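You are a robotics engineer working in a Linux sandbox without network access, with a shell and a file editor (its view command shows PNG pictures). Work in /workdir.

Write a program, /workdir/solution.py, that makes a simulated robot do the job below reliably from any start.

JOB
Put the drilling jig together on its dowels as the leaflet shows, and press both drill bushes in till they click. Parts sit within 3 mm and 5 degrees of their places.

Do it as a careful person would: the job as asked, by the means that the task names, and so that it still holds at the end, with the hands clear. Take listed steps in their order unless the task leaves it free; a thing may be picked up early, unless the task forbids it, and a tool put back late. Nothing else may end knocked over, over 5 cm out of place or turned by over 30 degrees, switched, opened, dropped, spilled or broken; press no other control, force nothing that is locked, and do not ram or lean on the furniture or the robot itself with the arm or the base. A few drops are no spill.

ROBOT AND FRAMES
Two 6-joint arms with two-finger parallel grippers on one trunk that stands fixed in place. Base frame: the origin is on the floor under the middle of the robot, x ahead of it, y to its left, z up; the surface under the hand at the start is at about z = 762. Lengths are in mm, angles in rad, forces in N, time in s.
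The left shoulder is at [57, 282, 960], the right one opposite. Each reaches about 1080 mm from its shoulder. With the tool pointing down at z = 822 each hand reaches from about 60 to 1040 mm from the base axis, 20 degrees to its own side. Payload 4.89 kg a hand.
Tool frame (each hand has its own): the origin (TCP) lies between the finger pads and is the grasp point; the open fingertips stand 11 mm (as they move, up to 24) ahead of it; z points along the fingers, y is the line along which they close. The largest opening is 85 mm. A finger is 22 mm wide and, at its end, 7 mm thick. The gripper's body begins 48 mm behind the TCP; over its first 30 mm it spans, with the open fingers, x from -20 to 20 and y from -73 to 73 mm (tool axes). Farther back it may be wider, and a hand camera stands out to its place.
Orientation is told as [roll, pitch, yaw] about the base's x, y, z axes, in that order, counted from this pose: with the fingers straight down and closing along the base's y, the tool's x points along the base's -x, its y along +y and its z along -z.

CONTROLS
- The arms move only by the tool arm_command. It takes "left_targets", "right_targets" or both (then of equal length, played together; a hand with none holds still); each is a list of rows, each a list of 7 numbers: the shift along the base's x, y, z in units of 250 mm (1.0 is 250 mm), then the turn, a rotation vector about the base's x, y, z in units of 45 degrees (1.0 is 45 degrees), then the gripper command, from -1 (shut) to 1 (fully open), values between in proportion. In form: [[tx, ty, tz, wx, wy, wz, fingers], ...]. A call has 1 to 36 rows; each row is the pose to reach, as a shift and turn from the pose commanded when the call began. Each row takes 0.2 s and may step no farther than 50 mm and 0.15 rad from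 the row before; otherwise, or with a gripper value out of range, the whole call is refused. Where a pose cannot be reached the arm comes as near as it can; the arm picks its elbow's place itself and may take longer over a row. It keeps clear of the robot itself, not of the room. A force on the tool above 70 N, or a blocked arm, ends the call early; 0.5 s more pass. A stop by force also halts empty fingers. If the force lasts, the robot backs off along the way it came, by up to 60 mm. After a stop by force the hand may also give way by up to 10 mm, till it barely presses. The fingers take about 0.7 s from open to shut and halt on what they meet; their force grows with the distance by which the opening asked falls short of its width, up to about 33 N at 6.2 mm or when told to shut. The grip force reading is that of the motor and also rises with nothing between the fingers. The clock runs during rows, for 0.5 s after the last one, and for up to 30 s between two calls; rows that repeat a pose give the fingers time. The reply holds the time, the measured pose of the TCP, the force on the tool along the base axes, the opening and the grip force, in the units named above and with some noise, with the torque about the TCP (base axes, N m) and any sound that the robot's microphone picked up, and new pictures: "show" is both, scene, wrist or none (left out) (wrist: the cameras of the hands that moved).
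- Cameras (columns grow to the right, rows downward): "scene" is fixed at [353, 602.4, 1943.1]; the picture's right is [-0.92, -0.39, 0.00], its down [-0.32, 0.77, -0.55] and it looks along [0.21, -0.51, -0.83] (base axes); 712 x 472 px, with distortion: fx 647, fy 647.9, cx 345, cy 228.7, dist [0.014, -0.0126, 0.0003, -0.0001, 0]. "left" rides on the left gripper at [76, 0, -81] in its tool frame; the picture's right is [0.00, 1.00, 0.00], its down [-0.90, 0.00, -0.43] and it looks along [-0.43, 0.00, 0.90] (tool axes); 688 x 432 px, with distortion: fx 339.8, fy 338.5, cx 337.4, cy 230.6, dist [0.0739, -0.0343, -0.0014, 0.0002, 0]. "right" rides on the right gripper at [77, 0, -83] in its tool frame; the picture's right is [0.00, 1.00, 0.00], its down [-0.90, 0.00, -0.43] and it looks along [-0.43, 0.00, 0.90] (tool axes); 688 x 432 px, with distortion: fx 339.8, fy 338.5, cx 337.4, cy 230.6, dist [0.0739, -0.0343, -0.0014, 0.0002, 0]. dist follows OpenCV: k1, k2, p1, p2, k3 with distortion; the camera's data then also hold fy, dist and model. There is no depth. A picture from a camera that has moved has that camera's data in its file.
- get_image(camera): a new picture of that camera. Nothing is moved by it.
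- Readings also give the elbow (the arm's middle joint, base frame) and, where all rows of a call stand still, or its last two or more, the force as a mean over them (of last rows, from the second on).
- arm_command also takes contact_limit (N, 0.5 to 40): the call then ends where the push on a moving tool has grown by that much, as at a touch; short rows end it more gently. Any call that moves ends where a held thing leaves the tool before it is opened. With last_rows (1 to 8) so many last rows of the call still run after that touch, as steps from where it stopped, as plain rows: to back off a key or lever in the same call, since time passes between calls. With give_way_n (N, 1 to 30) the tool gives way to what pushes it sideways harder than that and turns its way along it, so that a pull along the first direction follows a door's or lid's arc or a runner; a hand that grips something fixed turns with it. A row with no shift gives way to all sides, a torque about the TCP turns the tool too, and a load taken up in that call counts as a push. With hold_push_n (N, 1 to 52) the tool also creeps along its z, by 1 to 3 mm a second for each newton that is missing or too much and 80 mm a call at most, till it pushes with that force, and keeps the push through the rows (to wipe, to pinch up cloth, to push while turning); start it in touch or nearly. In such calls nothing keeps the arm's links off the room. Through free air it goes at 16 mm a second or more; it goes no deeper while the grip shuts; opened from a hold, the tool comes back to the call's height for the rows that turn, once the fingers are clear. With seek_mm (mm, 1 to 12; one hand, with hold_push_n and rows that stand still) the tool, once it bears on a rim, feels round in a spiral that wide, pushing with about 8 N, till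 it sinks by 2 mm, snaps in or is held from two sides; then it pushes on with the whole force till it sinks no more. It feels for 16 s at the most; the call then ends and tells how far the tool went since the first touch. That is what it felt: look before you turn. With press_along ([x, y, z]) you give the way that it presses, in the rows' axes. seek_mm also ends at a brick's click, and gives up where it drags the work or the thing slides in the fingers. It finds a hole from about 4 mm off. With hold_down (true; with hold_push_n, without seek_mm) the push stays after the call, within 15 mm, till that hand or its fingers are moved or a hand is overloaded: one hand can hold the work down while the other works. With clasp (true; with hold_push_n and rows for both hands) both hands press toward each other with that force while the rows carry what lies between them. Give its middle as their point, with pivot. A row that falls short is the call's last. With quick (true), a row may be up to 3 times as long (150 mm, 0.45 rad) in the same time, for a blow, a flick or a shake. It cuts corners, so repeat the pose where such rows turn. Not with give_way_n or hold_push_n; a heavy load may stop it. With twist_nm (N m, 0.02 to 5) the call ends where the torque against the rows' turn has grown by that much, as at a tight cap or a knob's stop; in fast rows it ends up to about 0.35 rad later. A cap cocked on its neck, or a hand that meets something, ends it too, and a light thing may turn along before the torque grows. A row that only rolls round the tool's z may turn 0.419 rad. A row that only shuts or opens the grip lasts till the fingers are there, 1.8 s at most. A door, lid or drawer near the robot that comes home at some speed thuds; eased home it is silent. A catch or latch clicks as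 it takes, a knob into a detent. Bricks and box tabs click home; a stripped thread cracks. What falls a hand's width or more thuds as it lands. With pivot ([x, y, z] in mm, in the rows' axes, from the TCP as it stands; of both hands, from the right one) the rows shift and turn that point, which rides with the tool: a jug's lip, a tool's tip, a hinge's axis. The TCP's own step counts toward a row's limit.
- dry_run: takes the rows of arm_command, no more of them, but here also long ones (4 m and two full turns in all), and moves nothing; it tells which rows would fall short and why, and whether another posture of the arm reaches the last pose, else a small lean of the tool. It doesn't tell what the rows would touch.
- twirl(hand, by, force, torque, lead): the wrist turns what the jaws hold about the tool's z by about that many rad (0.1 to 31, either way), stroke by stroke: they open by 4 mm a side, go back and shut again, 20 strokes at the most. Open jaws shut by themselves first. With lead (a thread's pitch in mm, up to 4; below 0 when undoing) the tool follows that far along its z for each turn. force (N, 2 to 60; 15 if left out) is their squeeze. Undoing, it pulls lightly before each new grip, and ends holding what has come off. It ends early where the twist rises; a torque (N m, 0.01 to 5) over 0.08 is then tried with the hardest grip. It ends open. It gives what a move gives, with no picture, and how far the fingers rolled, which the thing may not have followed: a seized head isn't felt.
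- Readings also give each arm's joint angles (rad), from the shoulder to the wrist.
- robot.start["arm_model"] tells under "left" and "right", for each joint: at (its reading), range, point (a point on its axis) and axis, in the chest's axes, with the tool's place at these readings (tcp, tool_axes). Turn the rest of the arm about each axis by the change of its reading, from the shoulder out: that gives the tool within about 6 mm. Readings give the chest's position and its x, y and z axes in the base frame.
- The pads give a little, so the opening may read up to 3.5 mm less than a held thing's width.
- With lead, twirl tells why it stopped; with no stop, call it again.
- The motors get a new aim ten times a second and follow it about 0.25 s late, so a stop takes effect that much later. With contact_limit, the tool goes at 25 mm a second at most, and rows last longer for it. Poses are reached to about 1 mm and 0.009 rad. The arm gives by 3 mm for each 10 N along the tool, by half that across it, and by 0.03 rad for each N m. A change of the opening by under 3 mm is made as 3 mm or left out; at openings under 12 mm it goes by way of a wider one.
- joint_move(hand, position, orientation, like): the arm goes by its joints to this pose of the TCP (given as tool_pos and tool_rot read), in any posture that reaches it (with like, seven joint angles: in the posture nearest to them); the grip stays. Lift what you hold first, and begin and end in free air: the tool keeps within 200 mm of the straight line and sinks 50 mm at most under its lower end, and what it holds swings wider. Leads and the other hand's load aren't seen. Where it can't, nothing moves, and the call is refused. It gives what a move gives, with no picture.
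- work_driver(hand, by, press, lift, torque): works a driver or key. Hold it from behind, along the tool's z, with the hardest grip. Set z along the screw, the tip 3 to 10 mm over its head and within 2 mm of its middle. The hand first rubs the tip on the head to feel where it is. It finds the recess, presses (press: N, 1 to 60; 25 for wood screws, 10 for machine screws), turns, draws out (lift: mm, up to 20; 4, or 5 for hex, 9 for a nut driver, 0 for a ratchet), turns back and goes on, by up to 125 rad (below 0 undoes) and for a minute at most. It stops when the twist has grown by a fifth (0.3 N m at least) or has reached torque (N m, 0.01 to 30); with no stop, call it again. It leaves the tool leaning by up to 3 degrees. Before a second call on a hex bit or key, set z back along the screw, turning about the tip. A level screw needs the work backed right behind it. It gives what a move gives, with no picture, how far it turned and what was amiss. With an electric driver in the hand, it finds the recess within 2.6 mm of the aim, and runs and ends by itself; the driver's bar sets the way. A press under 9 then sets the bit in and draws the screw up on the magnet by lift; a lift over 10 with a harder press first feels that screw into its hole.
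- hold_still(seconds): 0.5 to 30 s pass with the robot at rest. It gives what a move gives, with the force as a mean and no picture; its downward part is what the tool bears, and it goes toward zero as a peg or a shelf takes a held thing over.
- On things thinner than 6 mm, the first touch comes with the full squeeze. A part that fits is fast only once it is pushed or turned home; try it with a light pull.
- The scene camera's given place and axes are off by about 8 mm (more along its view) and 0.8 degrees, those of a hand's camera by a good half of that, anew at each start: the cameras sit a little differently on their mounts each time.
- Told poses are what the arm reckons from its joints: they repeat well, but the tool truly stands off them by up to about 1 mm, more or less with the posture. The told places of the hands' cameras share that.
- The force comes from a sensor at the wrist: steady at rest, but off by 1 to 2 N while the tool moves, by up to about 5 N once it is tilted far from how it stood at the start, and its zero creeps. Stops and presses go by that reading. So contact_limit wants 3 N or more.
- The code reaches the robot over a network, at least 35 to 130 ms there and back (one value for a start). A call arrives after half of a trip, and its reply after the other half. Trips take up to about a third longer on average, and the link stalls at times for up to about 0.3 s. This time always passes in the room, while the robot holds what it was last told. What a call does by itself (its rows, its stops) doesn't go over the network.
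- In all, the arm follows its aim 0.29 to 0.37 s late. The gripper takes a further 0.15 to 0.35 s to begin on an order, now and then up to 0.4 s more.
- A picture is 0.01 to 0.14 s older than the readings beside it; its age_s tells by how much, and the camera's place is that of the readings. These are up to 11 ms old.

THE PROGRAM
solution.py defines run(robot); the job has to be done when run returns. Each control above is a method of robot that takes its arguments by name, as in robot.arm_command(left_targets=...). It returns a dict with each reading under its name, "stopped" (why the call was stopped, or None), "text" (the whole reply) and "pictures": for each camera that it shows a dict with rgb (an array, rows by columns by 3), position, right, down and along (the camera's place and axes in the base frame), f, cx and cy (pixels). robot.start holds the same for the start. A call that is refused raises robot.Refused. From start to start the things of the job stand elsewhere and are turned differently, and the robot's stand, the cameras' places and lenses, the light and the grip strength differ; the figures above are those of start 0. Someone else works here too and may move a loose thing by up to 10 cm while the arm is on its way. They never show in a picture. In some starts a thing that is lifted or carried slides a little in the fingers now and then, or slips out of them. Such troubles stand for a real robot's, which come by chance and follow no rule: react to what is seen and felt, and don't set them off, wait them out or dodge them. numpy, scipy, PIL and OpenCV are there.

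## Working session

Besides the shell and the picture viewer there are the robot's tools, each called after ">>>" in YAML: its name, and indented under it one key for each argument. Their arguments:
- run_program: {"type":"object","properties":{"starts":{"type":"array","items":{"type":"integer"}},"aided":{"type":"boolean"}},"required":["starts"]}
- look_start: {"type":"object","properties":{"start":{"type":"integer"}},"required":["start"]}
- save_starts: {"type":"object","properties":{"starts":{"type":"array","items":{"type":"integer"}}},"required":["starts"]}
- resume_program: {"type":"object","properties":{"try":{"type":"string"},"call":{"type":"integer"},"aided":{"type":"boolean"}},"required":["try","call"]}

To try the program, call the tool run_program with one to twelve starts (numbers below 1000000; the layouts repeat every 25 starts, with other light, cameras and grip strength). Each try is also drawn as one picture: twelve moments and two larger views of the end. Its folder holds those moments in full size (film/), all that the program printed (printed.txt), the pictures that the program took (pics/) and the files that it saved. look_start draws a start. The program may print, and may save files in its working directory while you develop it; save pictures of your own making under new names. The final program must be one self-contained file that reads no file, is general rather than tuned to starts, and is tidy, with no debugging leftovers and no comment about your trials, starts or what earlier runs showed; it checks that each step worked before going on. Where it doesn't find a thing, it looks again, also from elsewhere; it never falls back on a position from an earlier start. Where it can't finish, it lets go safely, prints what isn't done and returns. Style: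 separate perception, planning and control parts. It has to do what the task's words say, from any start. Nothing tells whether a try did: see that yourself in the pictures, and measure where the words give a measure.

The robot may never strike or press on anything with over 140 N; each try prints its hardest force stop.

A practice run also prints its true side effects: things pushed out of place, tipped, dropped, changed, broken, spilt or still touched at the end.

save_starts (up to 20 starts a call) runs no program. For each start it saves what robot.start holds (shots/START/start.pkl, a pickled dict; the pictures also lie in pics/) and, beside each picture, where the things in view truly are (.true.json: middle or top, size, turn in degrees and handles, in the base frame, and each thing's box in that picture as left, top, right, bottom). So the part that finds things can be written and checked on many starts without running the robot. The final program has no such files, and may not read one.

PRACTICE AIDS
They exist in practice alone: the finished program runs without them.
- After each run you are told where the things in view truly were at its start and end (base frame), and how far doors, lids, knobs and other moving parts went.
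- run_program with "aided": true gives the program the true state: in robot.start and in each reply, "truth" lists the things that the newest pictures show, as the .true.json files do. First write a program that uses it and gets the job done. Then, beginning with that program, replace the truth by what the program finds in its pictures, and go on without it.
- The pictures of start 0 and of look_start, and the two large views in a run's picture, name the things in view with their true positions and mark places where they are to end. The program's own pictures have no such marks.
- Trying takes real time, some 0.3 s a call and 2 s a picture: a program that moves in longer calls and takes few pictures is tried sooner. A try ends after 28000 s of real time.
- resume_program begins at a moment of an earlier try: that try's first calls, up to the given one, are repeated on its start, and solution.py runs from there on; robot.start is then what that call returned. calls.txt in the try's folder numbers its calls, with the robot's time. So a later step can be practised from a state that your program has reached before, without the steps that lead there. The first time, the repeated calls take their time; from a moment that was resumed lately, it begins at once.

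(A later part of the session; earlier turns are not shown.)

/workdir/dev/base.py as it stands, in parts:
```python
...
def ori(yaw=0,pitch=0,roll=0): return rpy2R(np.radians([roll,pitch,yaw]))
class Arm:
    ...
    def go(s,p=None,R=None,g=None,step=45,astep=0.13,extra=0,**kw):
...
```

View /workdir/tmp/a.png

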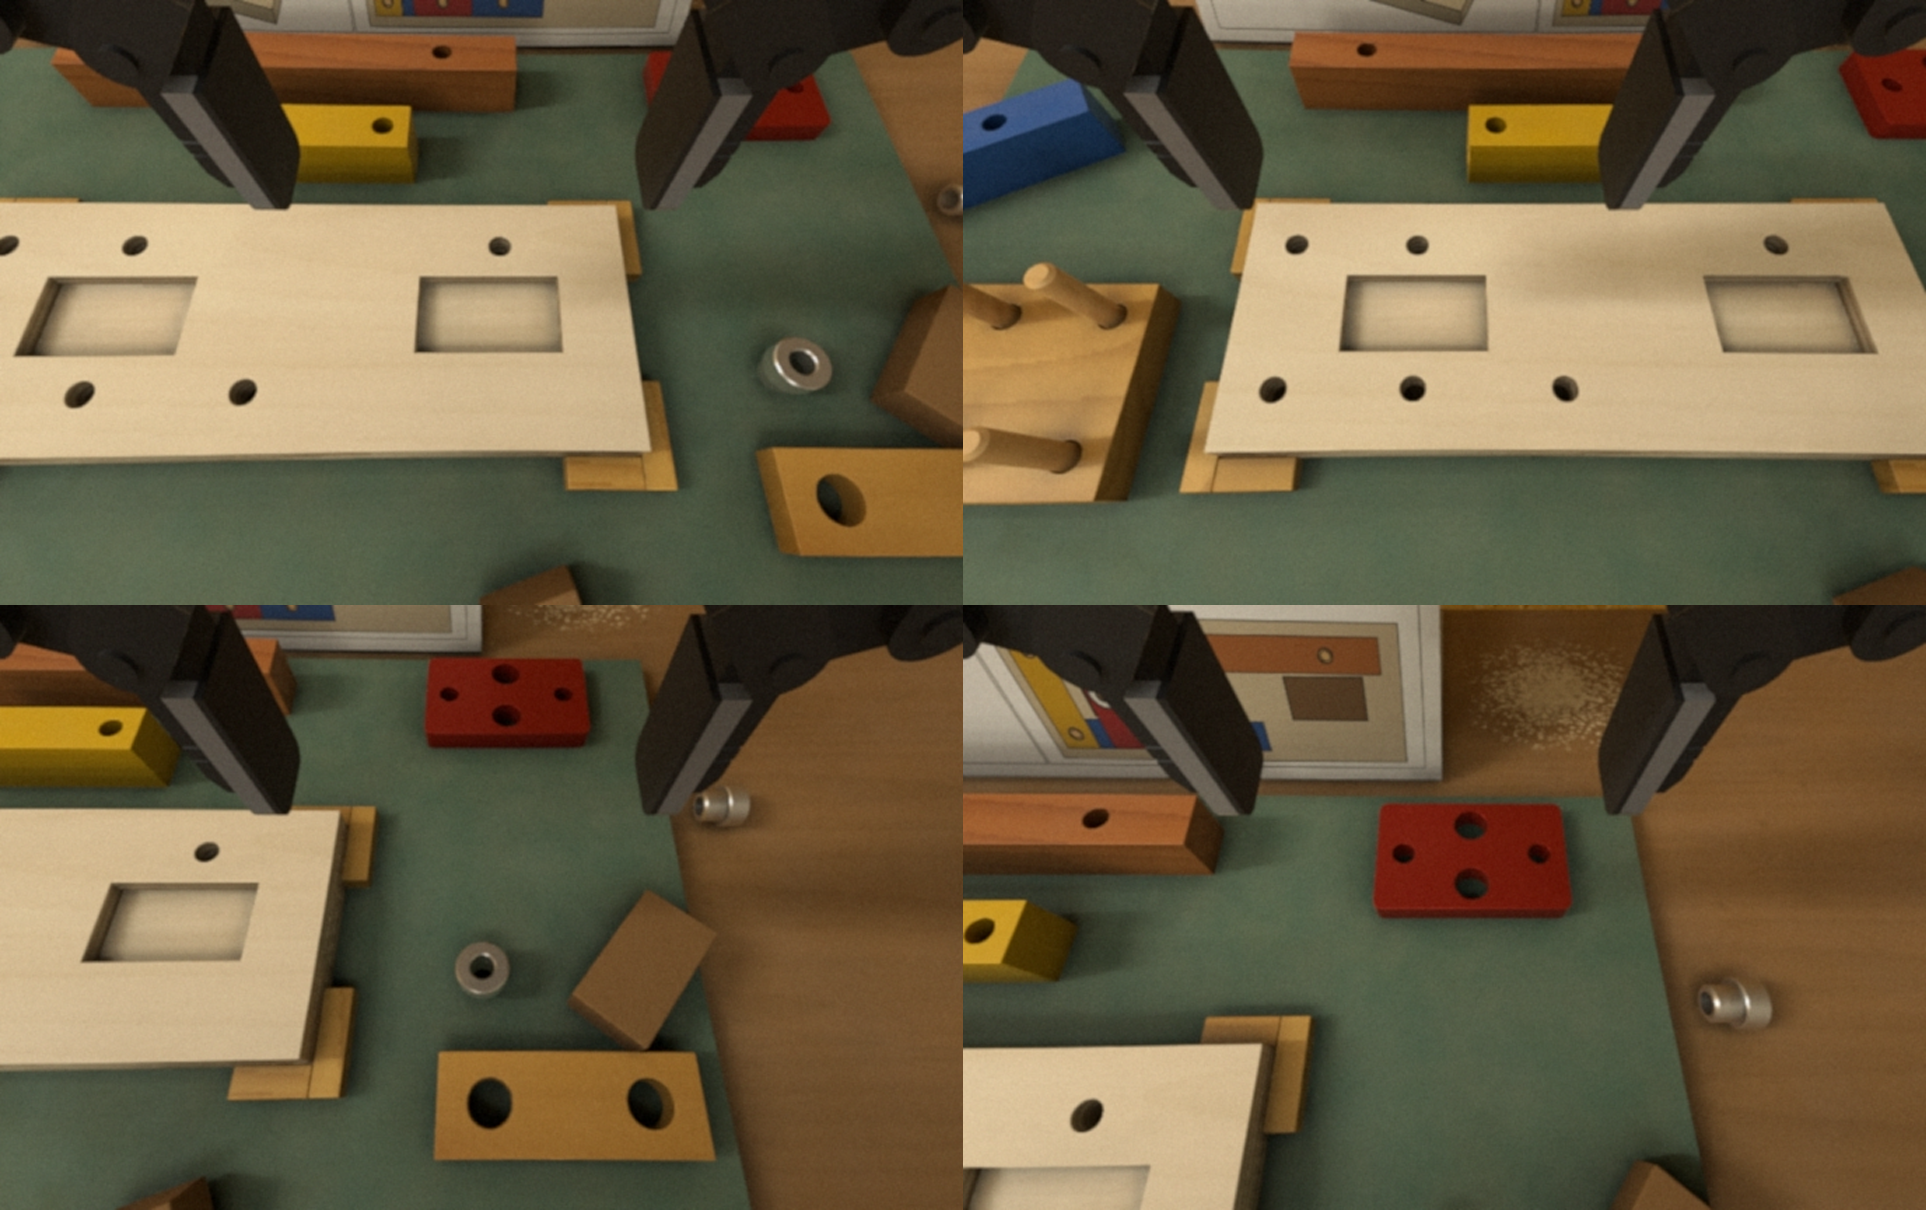

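View /workdir/tmp/b.png

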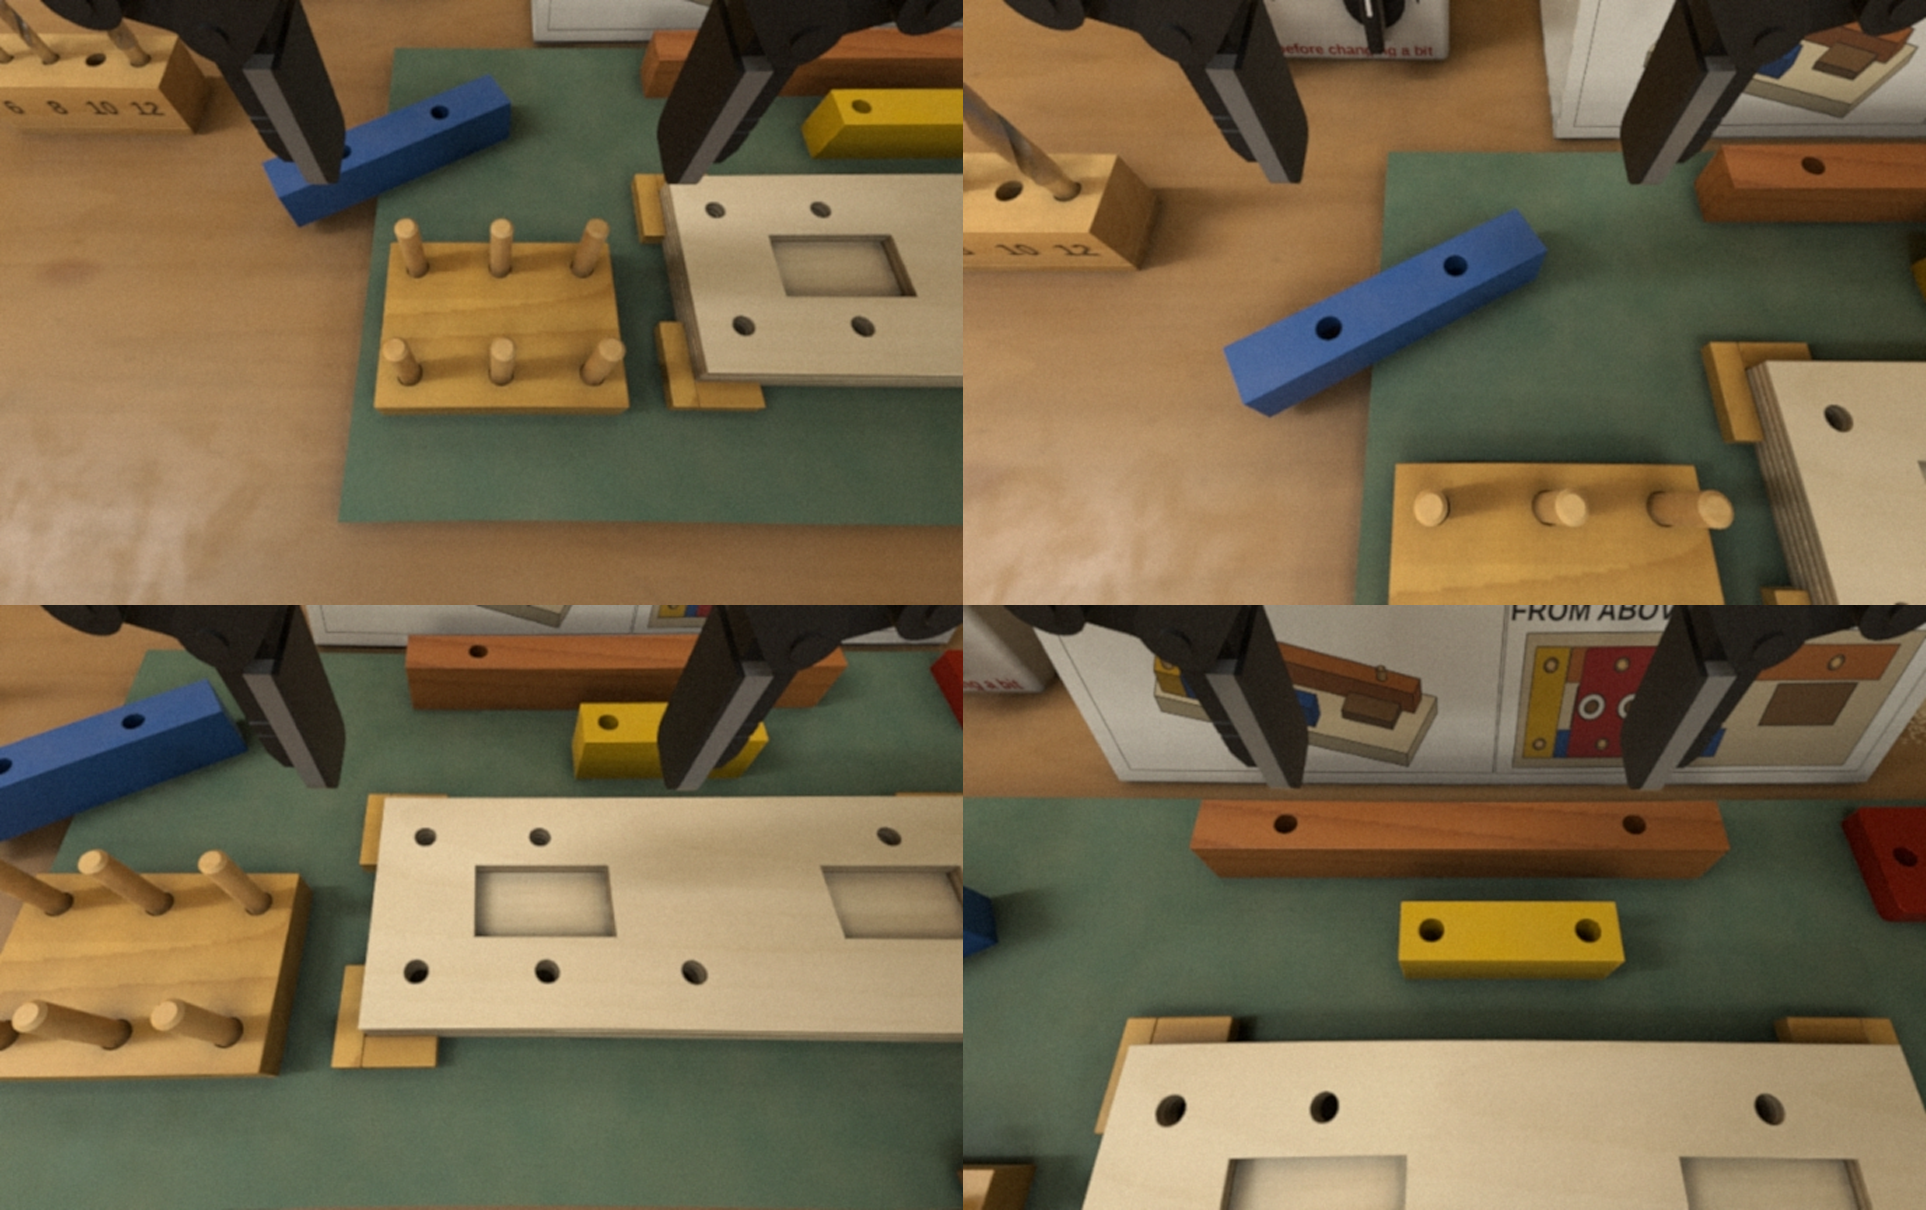

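```bash
cd /workdir; cat > dev/p00_head.py <<'E'
"""Puts the drilling jig together: pads, dowels, fence, guide, end stop, bridge and bushes.

Lengths are in mm, angles in rad, forces in N. Poses are 4 x 4 matrices.
"""
import itertools
from dataclasses import dataclass, field

import cv2
import numpy as np
from scipy.optimize import least_squares
from scipy.spatial.transform import Rotation

# ======================================================================================
# Geometry
# ======================================================================================

X, Y, Z = np.eye(3)
DOWN = np.diag([-1.0, 1.0, -1.0])  # the tool's axes at roll = pitch = yaw = 0
rad = np.radians


def unit(v):
    return v / (np.linalg.norm(v, axis=-1, keepdims=True) + 1e-12)


def turn(vector):
    """The rotation matrix of a rotation vector."""
    return cv2.Rodrigues(np.asarray(vector, float))[0]


def turn_of(matrix):
    """The rotation vector of a rotation matrix."""
    return Rotation.from_matrix(matrix).as_rotvec()


def pose(position=(0, 0, 0), rotation=None):
    result = np.eye(4)
    result[:3, 3] = position
    if rotation is not None:
        result[:3, :3] = rotation
    return result


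def inverse(a):
    return pose(-a[:3, :3].T @ a[:3, 3], a[:3, :3].T)


def carry(a, points):
    """Points of a frame, told in the frame that its pose is given in."""
    return np.asarray(points, float) @ a[:3, :3].T + a[:3, 3]


def shifted(a, shift):
    result = a.copy()
    result[..., :3, 3] += shift
    return result


def nudged(a, step):
    """A pose moved by a shift and a rotation vector, both in its own axes."""
    return a @ pose(step[:3], turn(step[3:]))


def offset(a, b):
    """The step that nudges pose a into pose b."""
    between = inverse(a) @ b
    return np.r_[between[:3, 3], turn_of(between[:3, :3])]


def blend(a, b, share):
    """The pose at that share of the straight way from a to b."""
    return nudged(a, offset(a, b) * share)


def frame(z_axis, x_hint):
    """Axes with the given z, and x as near to the hint as can be."""
    z_axis = unit(np.asarray(z_axis, float))
    y_axis = unit(np.cross(z_axis, x_hint))
    return np.column_stack([np.cross(y_axis, z_axis), y_axis, z_axis])


def tool_axes(yaw, lean=0.0):
    """Fingers down, leant away from the camera's side by lean, then turned about the vertical."""
    return turn(Z * yaw) @ turn(-Y * lean) @ DOWN


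E
cat > dev/p30_kin.py <<'E'
class Kinematics:
    """One arm's joints and links. The right arm is reckoned as it is, the left as its mirror image."""

    def __init__(self, start, side):
        model = start["arm_model"][side]
        points, axes = np.array(model["point"]), np.array(model["axis"])
        self.mirror = np.array([1.0, 1.0 if side == "right" else -1.0, 1.0])
        self.root = points[0] + start["chest position"]
        across = axes[1]

        def length(a, b):
            return np.linalg.norm(np.cross(b - a, across))

        self.upper, self.fore = length(points[1], points[3]), length(points[3], points[4])
        self.aside = abs((points[5] - points[0]) @ across)
        self.wrist = length(points[5], points[6])
        self.hand = np.linalg.norm(np.array(model["tcp"]) - points[6])
        self.limits = np.delete(np.array(model["range"]), 2, axis=0)

    def joints(self, tools):
        """The elbow-up joint angles for tool poses (n, 4, 4); NaN where out of reach."""
        tools = np.asarray(tools).reshape(-1, 4, 4)
        x_axis, z_axis = tools[:, :3, 0] * self.mirror, tools[:, :3, 2] * self.mirror
        wrist = (tools[:, :3, 3] - self.root) * self.mirror - self.hand * z_axis
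        with np.errstate(invalid="ignore"):
            pan = np.arctan2(wrist[:, 1], wrist[:, 0]) - np.arcsin(self.aside / np.hypot(*wrist[:, :2].T))
            ahead = np.column_stack([np.cos(pan), np.sin(pan), 0 * pan])
            across = np.cross(Z, ahead)
            swing = np.arccos(np.clip((z_axis * across).sum(1), -1, 1))
            pitch = np.arctan2(-(z_axis * ahead).sum(1), -z_axis[:, 2])
            link = ahead * np.cos(pitch)[:, None] - Z * np.sin(pitch)[:, None]
            roll = np.arctan2((np.cross(-link, x_axis) * z_axis).sum(1), -(link * x_axis).sum(1))
            end = wrist - self.wrist * link
            out, up = (end * ahead).sum(1), end[:, 2]
            elbow = np.arccos((out**2 + up**2 - self.upper**2 - self.fore**2) / (2 * self.upper * self.fore))
        lift = np.arctan2(out, up) - np.arctan2(self.fore * np.sin(elbow), self.upper + self.fore * np.cos(elbow))
        return np.column_stack([pan, lift, elbow, lift + elbow - pitch, swing, roll])

    def chain(self, joints):
        """The tool poses and the points (n, 4, 3) of elbow, forearm's end and the two wrist joints."""
        pan, lift, elbow, bend, swing, roll = (q[:, None] for q in np.reshape(joints, (-1, 6)).T)
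        ahead = X * np.cos(pan) + Y * np.sin(pan)
        across = np.cross(Z, ahead)
        pitch = lift + elbow - bend
        link = ahead * np.cos(pitch) - Z * np.sin(pitch)
        z_axis = across * np.cos(swing) - (ahead * np.sin(pitch) + Z * np.cos(pitch)) * np.sin(swing)
        x_axis = -link * np.cos(roll) - np.cross(z_axis, link) * np.sin(roll)
        knee = self.upper * (ahead * np.sin(lift) + Z * np.cos(lift))
        end = knee + self.fore * (ahead * np.sin(lift + elbow) + Z * np.cos(lift + elbow))
        first = end + self.aside * across
        second = first + self.wrist * link
        points = np.stack([knee, end, first, second], axis=1) * self.mirror + self.root
        x_axis, z_axis = x_axis * self.mirror, z_axis * self.mirror
        tools = np.tile(np.eye(4), (len(points), 1, 1))
        tools[:, :3] = np.stack([x_axis, np.cross(z_axis, x_axis), z_axis, points[:, 3] + self.hand * z_axis], axis=2)
        return tools, points
E
cat > tmp/t1.py <<'E'
exec(open('dev/p00_head.py').read()); exec(open('dev/p30_kin.py').read())
import pickle,re,ast
np.set_printoptions(precision=3,suppress=True,linewidth=150)
d=pickle.load(open('shots/0/start.pkl','rb'))
K={s:Kinematics(d,s) for s in ('left','right')}
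print(vars(K['left']))
for p,t,_ in pickle.load(open('runs/003_start0/shots_e1.pkl','rb'))[::3]:
    r={l.split(': ')[0]:l.split(': ')[1] for l in t.splitlines()}
    for s in K:
        T=pose(ast.literal_eval(r[s+'_tool_pos']),Rotation.from_euler('xyz',ast.literal_eval(r[s+'_tool_rot'])).as_matrix()@DOWN)
        q=np.delete(ast.literal_eval(r[s+'_joint angles']),2)
        print(s,K[s].joints(T)[0]-q, offset(T,K[s].chain(q)[0][0]))
E
python3 tmp/t1.py
```

```text
{'mirror': array([ 1., -1.,  1.]), 'root': array([ 60. , 419.9, 960.1]), 'upper': np.float64(424.9899293296267), 'fore': np.float64(391.9819887435831), 'aside': np.float64(134.02649000000002), 'wrist': np.float64(141.36900764411763), 'hand': np.float64(142.00028168986145), 'limits': array([[-2.967,  2.967],
       [-1.658,  1.955],
       [ 0.035,  2.862],
       [-1.152,  4.765],
       [-2.967,  2.967],
       [-3.054,  3.054]])}
left [-0.001 -0.046  0.3    0.254 -0.001 -0.001] [ -40.845    5.791 -100.212   -0.       0.       0.   ]
right [-0.034  0.198 -0.059  0.144 -0.024 -0.025] [ -40.47    10.526 -100.448    0.      -0.      -0.   ]
left [ 0.    -0.046  0.3    0.254  0.002  0.   ] [ -40.887    6.01  -100.212    0.001   -0.       0.   ]
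right [-0.036  0.197 -0.112  0.093 -0.024 -0.027] [-39.088  12.957 -99.772  -0.      0.     -0.001]
left [ 0.    -0.046  0.3    0.254  0.002  0.   ] [ -40.987    5.91  -100.412    0.001   -0.       0.   ]
right [ 0.     0.048  0.224  0.27  -0.     0.   ] [ -41.012    7.947 -101.496   -0.      -0.002    0.   ]
left [-0.    -0.045  0.3    0.255 -0.    -0.   ] [ -40.846    6.091 -100.512   -0.       0.       0.   ]
right [-0.001  0.02   0.251  0.269 -0.    -0.001] [ -41.188    0.948 -101.007    0.      -0.002    0.   ]
left [ 0.002  0.021  0.25   0.269 -0.    -0.   ] [ -41.433   -3.619 -101.13    -0.      -0.002   -0.002]
right [-0.    -0.003  0.28   0.276 -0.    -0.   ] [ -41.263   -1.248 -100.778    0.      -0.001    0.   ]
```

```bash
cd /workdir; python3 - <<'E'
s=open('dev/p30_kin.py').read()
s=s.replace("self.wrist = length(points[5], points[6])","self.wrist = abs((points[6] - points[5]) @ axes[5])")
s=s.replace("""self.hand = np.linalg.norm(np.array(model["tcp"]) - points[6])""","""self.hand = abs((model["tcp"] - points[5]) @ axes[6])""")
open('dev/p30_kin.py','w').write(s)
E
python3 tmp/t1.py
cat > dev/e2.py <<'E'
def run(robot):
    L=Arm(robot,'left'); R=Arm(robot,'right')
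    shots=[]
    base=[t for t in robot.start['truth'] if t['name']=='long dowel']
    o=np.array([max(t['centre'][0] for t in base),max(t['centre'][1] for t in base)-280,0])
    def snap(a,tag=''):
        h=robot.hold_still(seconds=0.5)
        r=robot.get_image(camera=a.side)
        shots.append(dict(side=a.side,pic=dict(r['pictures'][a.side]),pos=h[a.side+'_tool_pos'],rot=h[a.side+'_tool_rot'],gap=h[a.side+'_finger_gap'],q=h[a.side+'_joint angles'],tag=tag,o=o))
        print('   still',h[a.side+'_tool_pos'],h[a.side+'_tool_rot'],h[a.side+'_finger_gap'], np.round(r['pictures'][a.side]['position'],2))
        return r
    print(robot.get_image(camera='left').keys())
    print(robot.hold_still(seconds=0.5)['text'])
    for i in range(4):
        h=robot.hold_still(seconds=0.5); print(h['left_tool_pos'],h['left_tool_rot'],h['left_contact_force'],h['left_joint angles'])
    for A,B,sg in ((R,L,-1),(L,R,1)):
        B.go([450,-sg*450,1100],ori(0))
        for p,yaw,pitch,g in (([30,0,920],0,0,1),([30,60,870],0,0,0),([30,-60,870],0,0,-1),([0,60,860],0,0,-0.76),([0,30,930],sg*60,0,1),([0,30,900],sg*110,0,1),([0,30,900],sg*110,25,1),([0,30,930],0,0,1),([0,30,930],-sg*70,0,1),([0,30,900],-sg*150,0,1),([0,30,900],-sg*150,30,1),([0,30,930],-sg*70,0,1),([0,30,930],0,-25,1),([-40,30,900],0,30,1)):
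            A.go(o+p,ori(yaw,pitch),g); snap(A)
        A.go(o+[-40,30,1000],ori(0))
    pickle.dump(shots,open('shots.pkl','wb'))
E
cat dev/base.py dev/e2.py > solution.py
```

```text
{'mirror': array([ 1., -1.,  1.]), 'root': array([ 60. , 419.9, 960.1]), 'upper': np.float64(424.9899293296267), 'fore': np.float64(391.9819887435831), 'aside': np.float64(134.02649000000002), 'wrist': np.float64(99.90747999999995), 'hand': np.float64(242.02257999999998), 'limits': array([[-2.967,  2.967],
       [-1.658,  1.955],
       [ 0.035,  2.862],
       [-1.152,  4.765],
       [-2.967,  2.967],
       [-3.054,  3.054]])}
left [-0.001  0.     0.     0.001 -0.001 -0.001] [ 0.169 -0.273 -0.189 -0.     0.     0.   ]
right [ 0.     0.001 -0.     0.001  0.     0.001] [-0.481 -0.372 -0.378  0.    -0.    -0.   ]
left [0.    0.    0.    0.001 0.002 0.   ] [ 0.097 -0.252 -0.189  0.001 -0.     0.   ]
right [ 0.    -0.    -0.    -0.001  0.001  0.001] [ 0.31  -0.064  0.278 -0.     0.    -0.001]
left [0.    0.    0.001 0.001 0.002 0.   ] [-0.003 -0.352 -0.389  0.001 -0.     0.   ]
right [ 0.     0.001  0.001  0.    -0.     0.   ] [-0.545 -0.151 -1.353 -0.    -0.002  0.   ]
left [-0.     0.     0.001  0.001 -0.    -0.   ] [ 0.168  0.027 -0.489 -0.     0.     0.   ]
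right [-0.001  0.002 -0.001 -0.001 -0.    -0.001] [ 0.081  0.719 -0.864  0.    -0.002  0.   ]
left [ 0.001  0.001 -0.    -0.001 -0.    -0.001] [-0.407  0.995 -1.035 -0.    -0.002 -0.002]
right [-0.     0.001  0.     0.    -0.    -0.   ] [ 0.087  0.013 -0.676  0.    -0.001  0.   ]
```

>>> run_program:
  starts: [0,7]
  aided: true

```text
start 0: the program ran to its end; ended at 112 s after 94 calls; force stops 0; side effects: none; picture: runs/004_start0/film.png
truly, at the start (base frame, mm): backing pad middle [588.0, -177.0, 781.0], turned 20.0 degrees; backing pad middle [697.0, -350.0, 784.0], turned 142.0 degrees; long dowel middle [660.0, 210.0, 804.0], turned -90.0 degrees; long dowel middle [660.0, 168.0, 804.0], turned -90.0 degrees; long dowel middle [660.0, 126.0, 804.0], turned -90.0 degrees; long dowel middle [715.0, 210.0, 804.0], turned -90.0 degrees; long dowel middle [715.0, 168.0, 804.0], turned -90.0 degrees; long dowel middle [715.0, 126.0, 804.0], turned -90.0 degrees; long fence middle [865.0, -50.0, 789.0], turned -90.0 degrees; short guide middle [796.0, 228.0, 789.0], turned 119.0 degrees; end stop middle [813.0, -70.0, 789.0], turned -90.0 degrees; bush bridge middle [858.0, -295.0, 780.0], turned 0.0 degrees; drill bush middle [695.0, -282.0, 784.0], turned 81.0 degrees; drill bush middle [790.0, -408.0, 772.0], turned 2.0 degrees; jig base middle [715.0, -70.0, 786.0], turned -90.0 degrees; drill bit middle [850.0, 381.0, 826.0], turned -90.0 degrees
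truly, at the end (base frame, mm): backing pad middle [588.0, -177.0, 781.0], turned 20.0 degrees; backing pad middle [697.0, -350.0, 784.0], turned 142.0 degrees; long dowel middle [660.0, 210.0, 804.0], turned -90.0 degrees; long dowel middle [660.0, 168.0, 804.0], turned -90.0 degrees; long dowel middle [660.0, 126.0, 804.0], turned -90.0 degrees; long dowel middle [715.0, 210.0, 804.0], turned -90.0 degrees; long dowel middle [715.0, 168.0, 804.0], turned -90.0 degrees; long dowel middle [715.0, 126.0, 804.0], turned -90.0 degrees; long fence middle [865.0, -50.0, 789.0], turned -90.0 degrees; short guide middle [796.0, 228.0, 789.0], turned 119.0 degrees; end stop middle [813.0, -70.0, 789.0], turned -90.0 degrees; bush bridge middle [858.0, -295.0, 780.0], turned 0.0 degrees; drill bush middle [695.0, -282.0, 784.0], turned 81.0 degrees; drill bush middle [790.0, -408.0, 772.0], turned 2.0 degrees; jig base middle [715.0, -70.0, 786.0], turned -90.0 degrees; drilling jig board middle [750.0, -70.0, 778.0], turned -90.0 degrees
85.2 [ 668.   -70.3 1000.6]
left go [745. -10. 870.] -> [744.4, -10.3, 870.1] [0.0, 0.0, 0.0] [0.2, 0.1, 0.1] 42.4 None 66.7
   still [744.4, -10.3, 870.1] [0.0, 0.0, 0.0] 42.4 [668.1 -10.5 950.8]
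left go [ 745. -130.  870.] -> [744.5, -129.9, 869.5] [-0.002, 0.002, 0.0] [0.5, 0.1, 0.2] 0.0 None 69.8
   still [744.6, -129.8, 869.6] [-0.002, 0.002, 0.0] 0.0 [ 668.4 -130.1  950.5]
left go [715. -10. 860.] -> [714.3, -10.3, 860.1] [-0.004, 0.0, 0.0] [0.0, -0.5, -0.2] 10.0 None 72.2
   still [714.3, -10.5, 860.1] [-0.002, 0.002, 0.0] 10.0 [638.4 -10.5 941.1]
left go [715. -40. 930.] -> [714.3, -40.0, 929.9] [0.002, 0.005, 1.048] [0.0, -0.3, -0.4] 85.2 None 75.8
   still [714.3, -39.9, 929.7] [0.002, 0.006, 1.045] 85.2 [ 676.2 -105.7 1010.9]
left go [715. -40. 900.] -> [714.5, -39.9, 899.6] [0.004, 0.003, 1.92] [-0.3, -0.3, 0.0] 85.2 None 79.0
   still [714.6, -40.0, 899.8] [0.003, 0.004, 1.916] 85.2 [ 740.4 -111.2  980.8]
left go [715. -40. 900.] -> [714.6, -40.0, 900.1] [0.0, 0.435, 1.918] [0.4, 1.0, 0.2] 85.2 None 81.7
   still [714.5, -40.2, 900.1] [0.002, 0.435, 1.918] 85.2 [ 726.5  -72.9 1005.3]
left go [715. -40. 930.] -> [714.6, -40.3, 929.8] [0.002, -0.002, -0.004] [0.4, 0.0, 0.5] 85.2 None 86.7
   still [714.6, -40.3, 929.8] [0.0, 0.0, 0.0] 85.2 [ 638.7  -40.4 1010.5]
left go [715. -40. 930.] -> [714.6, -40.4, 930.0] [0.0, 0.0, -1.225] [-0.5, 0.0, -0.1] 85.2 None 90.5
   still [714.6, -40.4, 930.0] [0.0, 0.0, -1.223] 85.2 [ 688.7   31.2 1010.7]
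left go [715. -40. 900.] -> [714.7, -40.5, 899.6] [-0.002, 0.0, -2.616] [0.2, -0.3, 0.3] 85.2 None 94.5
   still [714.7, -40.4, 899.6] [-0.002, 0.0, -2.615] 85.2 [780.5  -2.4 980.4]
left go [715. -40. 900.] -> [714.3, -39.8, 900.3] [0.0, 0.52, -2.615] [0.7, -0.8, -1.2] 85.2 None 97.3
   still [714.3, -39.8, 900.1] [0.0, 0.52, -2.617] 85.2 [ 736.3  -27.1 1008.1]
left go [715. -40. 930.] -> [714.2, -40.1, 929.9] [-0.002, 0.005, -1.221] [0.1, 0.2, 0.4] 85.2 None 101.6
   still [714.4, -40.2, 929.8] [-0.004, 0.005, -1.223] 85.2 [ 688.7   31.1 1011.1]
left go [715. -40. 930.] -> [714.5, -40.2, 930.3] [0.003, -0.437, 0.0] [0.5, -0.6, -0.4] 85.2 None 105.4
   still [714.6, -40.1, 930.1] [0.005, -0.437, -0.002] 85.2 [611.2 -40.3 971.3]
left go [675. -40. 900.] -> [674.9, -40.0, 900.6] [0.0, 0.522, 0.0] [-0.1, -0.5, 1.2] 85.2 None 108.8
   still [674.7, -39.9, 900.2] [0.0, 0.525, 0.0] 85.2 [ 649.7  -40.  1008.2]
left go [ 675.  -40. 1000.] -> [674.9, -39.6, 1000.4] [0.003, 0.0, -0.002] [-0.6, -0.1, 0.1] 85.2 None 111.6

start 7: the program ran to its end; ended at 116 s after 94 calls; force stops 0; side effects: none; picture: runs/004_start7/film.png
truly, at the start (base frame, mm): backing pad middle [763.0, -287.0, 784.0], turned 11.0 degrees; backing pad middle [786.0, -213.0, 784.0], turned -117.0 degrees; long dowel middle [710.0, 260.0, 804.0], turned -90.0 degrees; long dowel middle [710.0, 218.0, 804.0], turned -90.0 degrees; long dowel middle [710.0, 176.0, 804.0], turned -90.0 degrees; long dowel middle [765.0, 260.0, 804.0], turned -90.0 degrees; long dowel middle [765.0, 218.0, 804.0], turned -90.0 degrees; long dowel middle [765.0, 176.0, 804.0], turned -90.0 degrees; long fence middle [915.0, 0.0, 789.0], turned -90.0 degrees; short guide middle [828.0, 260.0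, 789.0], turned 82.0 degrees; end stop middle [863.0, -20.0, 789.0], turned -90.0 degrees; bush bridge middle [908.0, -245.0, 780.0], turned 0.0 degrees; drill bush middle [638.0, -25.0, 772.0], turned 100.0 degrees; drill bush middle [854.0, -135.0, 784.0], turned 162.0 degrees; jig base middle [765.0, -20.0, 786.0], turned -90.0 degrees; drilling jig board middle [800.0, -20.0, 778.0], turned -90.0 degrees
truly, at the end (base frame, mm): backing pad middle [763.0, -287.0, 784.0], turned 11.0 degrees; backing pad middle [786.0, -213.0, 784.0], turned -117.0 degrees; long dowel middle [710.0, 260.0, 804.0], turned -90.0 degrees; long dowel middle [710.0, 218.0, 804.0], turned -90.0 degrees; long dowel middle [710.0, 176.0, 804.0], turned -90.0 degrees; long dowel middle [765.0, 260.0, 804.0], turned -90.0 degrees; long dowel middle [765.0, 218.0, 804.0], turned -90.0 degrees; long dowel middle [765.0, 176.0, 804.0], turned -90.0 degrees; long fence middle [915.0, 0.0, 789.0], turned -90.0 degrees; short guide middle [828.0, 260.0, 789.0], turned 82.0 degrees; end stop middle [863.0, -20.0, 789.0], turned -90.0 degrees; bush bridge middle [908.0, -245.0, 780.0], turned 0.0 degrees; drill bush middle [638.0, -25.0, 772.0], turned 100.0 degrees; jig base middle [765.0, -20.0, 786.0], turned -90.0 degrees; drilling jig board middle [800.0, -20.0, 778.0], turned -90.0 degrees; drilling jig leaflet middle [1040.0, -20.0, 905.0], turned -90.0 degrees
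o [795.  40. 870.] -> [794.6, 40.9, 870.2] [0.0, 0.003, -0.002] [-0.9, -0.4, 0.7] 42.4 None 69.3
   still [794.6, 40.9, 870.1] [0.0, 0.003, -0.002] 42.4 [718.2  40.9 952.8]
left go [795. -80. 870.] -> [794.9, -80.1, 870.6] [0.007, -0.003, -0.001] [-0.5, 0.4, 0.5] 0.0 None 71.9
   still [795.0, -79.9, 870.2] [0.003, -0.003, -0.002] 0.0 [718.  -80.1 952.5]
left go [765.  40. 860.] -> [765.2, 40.6, 860.0] [0.002, -0.003, -0.002] [-0.8, 0.1, 0.6] 10.1 None 74.4
   still [764.9, 40.3, 860.5] [0.003, -0.003, -0.002] 10.1 [687.7  40.2 942.6]
left go [765.  10. 930.] -> [764.5, 10.6, 930.3] [0.0, -0.005, 1.047] [-1.0, -0.1, -0.2] 85.1 None 78.2
   still [764.5, 10.7, 930.3] [0.002, -0.004, 1.046] 85.1 [ 725.9  -56.5 1012.2]
left go [765.  10. 900.] -> [764.7, 10.2, 900.5] [0.0, 0.0, 1.922] [-0.7, -0.1, 0.3] 85.1 None 81.6
   still [764.7, 10.2, 900.2] [0.0, -0.002, 1.922] 85.1 [791.5 -62.  982.9]
left go [765.  10. 900.] -> [765.0, 10.4, 900.3] [-0.003, 0.433, 1.922] [-1.0, 1.5, 0.7] 85.1 None 84.3
   still [764.8, 10.3, 900.1] [-0.003, 0.433, 1.922] 85.1 [ 776.9  -22.6 1007.1]
left go [765.  10. 930.] -> [764.1, 10.4, 930.4] [0.0, -0.002, 0.002] [-0.8, -0.6, -0.5] 85.1 None 89.7
   still [764.2, 10.4, 930.4] [0.0, -0.003, 0.004] 85.1 [ 687.5    9.9 1012.6]
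left go [765.  10. 930.] -> [765.0, 10.7, 930.4] [-0.002, -0.003, -1.224] [-1.2, 0.4, -0.1] 85.1 None 93.6
   still [765.0, 10.7, 930.5] [-0.002, -0.003, -1.222] 85.1 [ 738.8   83.1 1012.4]
left go [765.  10. 900.] -> [765.0, 10.5, 900.0] [-0.002, 0.002, -2.616] [-1.1, -0.3, 0.0] 85.1 None 97.8
   still [764.9, 10.5, 900.0] [-0.002, 0.002, -2.615] 85.1 [831.5  48.8 982.6]
left go [765.  10. 900.] -> [764.8, 10.2, 900.5] [0.002, 0.52, -2.616] [1.7, 1.4, -0.9] 85.1 None 100.8
   still [764.7, 10.2, 900.4] [0.0, 0.52, -2.616] 85.1 [ 786.9   22.8 1010. ]
left go [765.  10. 930.] -> [765.2, 10.5, 930.5] [-0.002, -0.002, -1.222] [-1.1, -0.5, -0.5] 85.1 None 105.1
   still [765.0, 10.1, 930.4] [-0.002, -0.003, -1.22] 85.1 [ 738.6   82.7 1012.3]
left go [765.  10. 930.] -> [765.1, 10.2, 930.2] [-0.004, -0.436, 0.0] [0.3, 1.5, -0.8] 85.1 None 109.1
   still [765.1, 10.2, 930.0] [-0.004, -0.436, -0.002] 85.1 [660.4  10.8 972.2]
left go [725.  10. 900.] -> [724.9, 10.3, 900.2] [-0.002, 0.522, -0.002] [-1.9, -1.1, 0.6] 85.1 None 112.8
   still [724.9, 10.4, 900.2] [-0.002, 0.522, -0.002] 85.1 [ 699.9   10.5 1010. ]
left go [ 725.   10. 1000.] -> [724.2, 10.5, 1000.7] [-0.004, 0.0, -0.002] [-0.9, 0.0, -0.1] 85.1 None 115.8
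```

```bash
cd /workdir; head -75 runs/004_start0/printed.txt | tail -72 | cut -c1-150 | grep -v "go \[" | tail -40 | head -32; python3 -c "
import cv2,numpy as np,pickle
s=pickle.load(open('runs/004_start7/shots.pkl','rb'))
f=lambda i: s[i]['pic']['rgb'][::-1,::-1,::-1]
cv2.imwrite('tmp/a.png',np.vstack([np.hstack([f(i) for i in r]) for r in ((1,2),(3,6),(10,13))]))
"
```

```text
left_joint angles: [0.024, -0.021, 0.0, 1.864, 1.843, 1.571, 0.023]
left_elbow: [50.8, 412.9, 1385.0]
right_tool_pos: [546.8, -273.0, 1065.6]
right_tool_rot: [0.0, 0.0, 0.0]
right_contact_force: [0.2, 0.0, -0.1]
right_mean force: [-0.02, 0.01, -0.01]
right_moment: [0.0, 0.02, 0.0]
right_finger_gap: 85.2
right_gripper_force: 0.0
right_joint angles: [0.026, 0.014, 0.0, 1.756, 1.77, 1.571, 0.026]
right_elbow: [65.9, -413.1, 1385.0]
chest position: [0.0, -0.1, 960.1]
chest axes: [[1.0, 0.0, 0.0], [0.0, 1.0, 0.0], [0.0, 0.0, 1.0]]
[525.5, 274.8, 1037.7] [-0.002, -0.002, 0.0] [0.0, 0.0, -0.1] [0.024, -0.021, 0.0, 1.864, 1.845, 1.569, 0.023]
[525.5, 274.8, 1037.7] [-0.002, -0.002, 0.0] [-0.1, -0.1, 0.0] [0.024, -0.021, 0.0, 1.864, 1.843, 1.569, 0.023]
[525.5, 274.8, 1037.7] [-0.002, -0.002, 0.0] [-0.2, 0.0, 0.1] [0.024, -0.021, 0.0, 1.864, 1.843, 1.569, 0.023]
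[525.5, 274.8, 1037.7] [-0.002, -0.002, 0.0] [-0.1, 0.1, 0.0] [0.024, -0.021, 0.0, 1.864, 1.845, 1.569, 0.023]
   still [745.0, -70.0, 919.4] [0.0, 0.0, 0.0] 85.2 [ 669.   -69.5 1002.5]
   still [744.7, -9.6, 870.3] [0.0, 0.002, 0.0] 42.4 [668.5  -9.3 953.4]
   still [744.8, -129.6, 869.8] [-0.002, -0.001, 0.0] 0.0 [ 668.5 -129.   953. ]
   still [714.7, -9.8, 859.4] [0.0, -0.002, 0.0] 10.0 [638.5  -9.4 942.8]
   still [715.2, -39.6, 929.4] [-0.005, -0.002, -1.045] 85.2 [ 677.7   27.8 1012.5]
   still [714.7, -39.7, 900.3] [-0.002, -0.003, -1.919] 85.2 [742.1  33.1 983.5]
   still [714.6, -39.6, 900.1] [0.0, 0.436, -1.92] 85.2 [ 727.3   -6.7 1008.2]
   still [715.0, -39.9, 929.5] [0.0, 0.002, 0.002] 85.2 [ 639.1  -39.3 1012.9]
   still [715.0, -39.8, 929.6] [0.001, 0.0, 1.222] 85.2 [ 689.4 -111.4 1012.9]
   still [714.8, -39.5, 900.2] [0.004, 0.0, 2.62] 85.2 [782.5 -77.1 983.3]
   still [714.5, -39.8, 900.5] [-0.002, 0.52, 2.62] 85.2 [ 737.1  -52.3 1010.7]
   still [715.0, -39.9, 930.2] [0.002, 0.0, 1.222] 85.2 [ 689.5 -111.5 1013.3]
   still [715.3, -40.1, 930.0] [-0.002, -0.436, 0.003] 85.2 [611.2 -39.7 972.9]
   still [674.1, -40.1, 900.0] [0.005, 0.524, 0.002] 85.2 [ 649.9  -40.1 1010.6]
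   still [744.1, -70.4, 919.9] [-0.002, 0.0, 0.0] 85.2 [ 668.   -70.3 1000.6]
```

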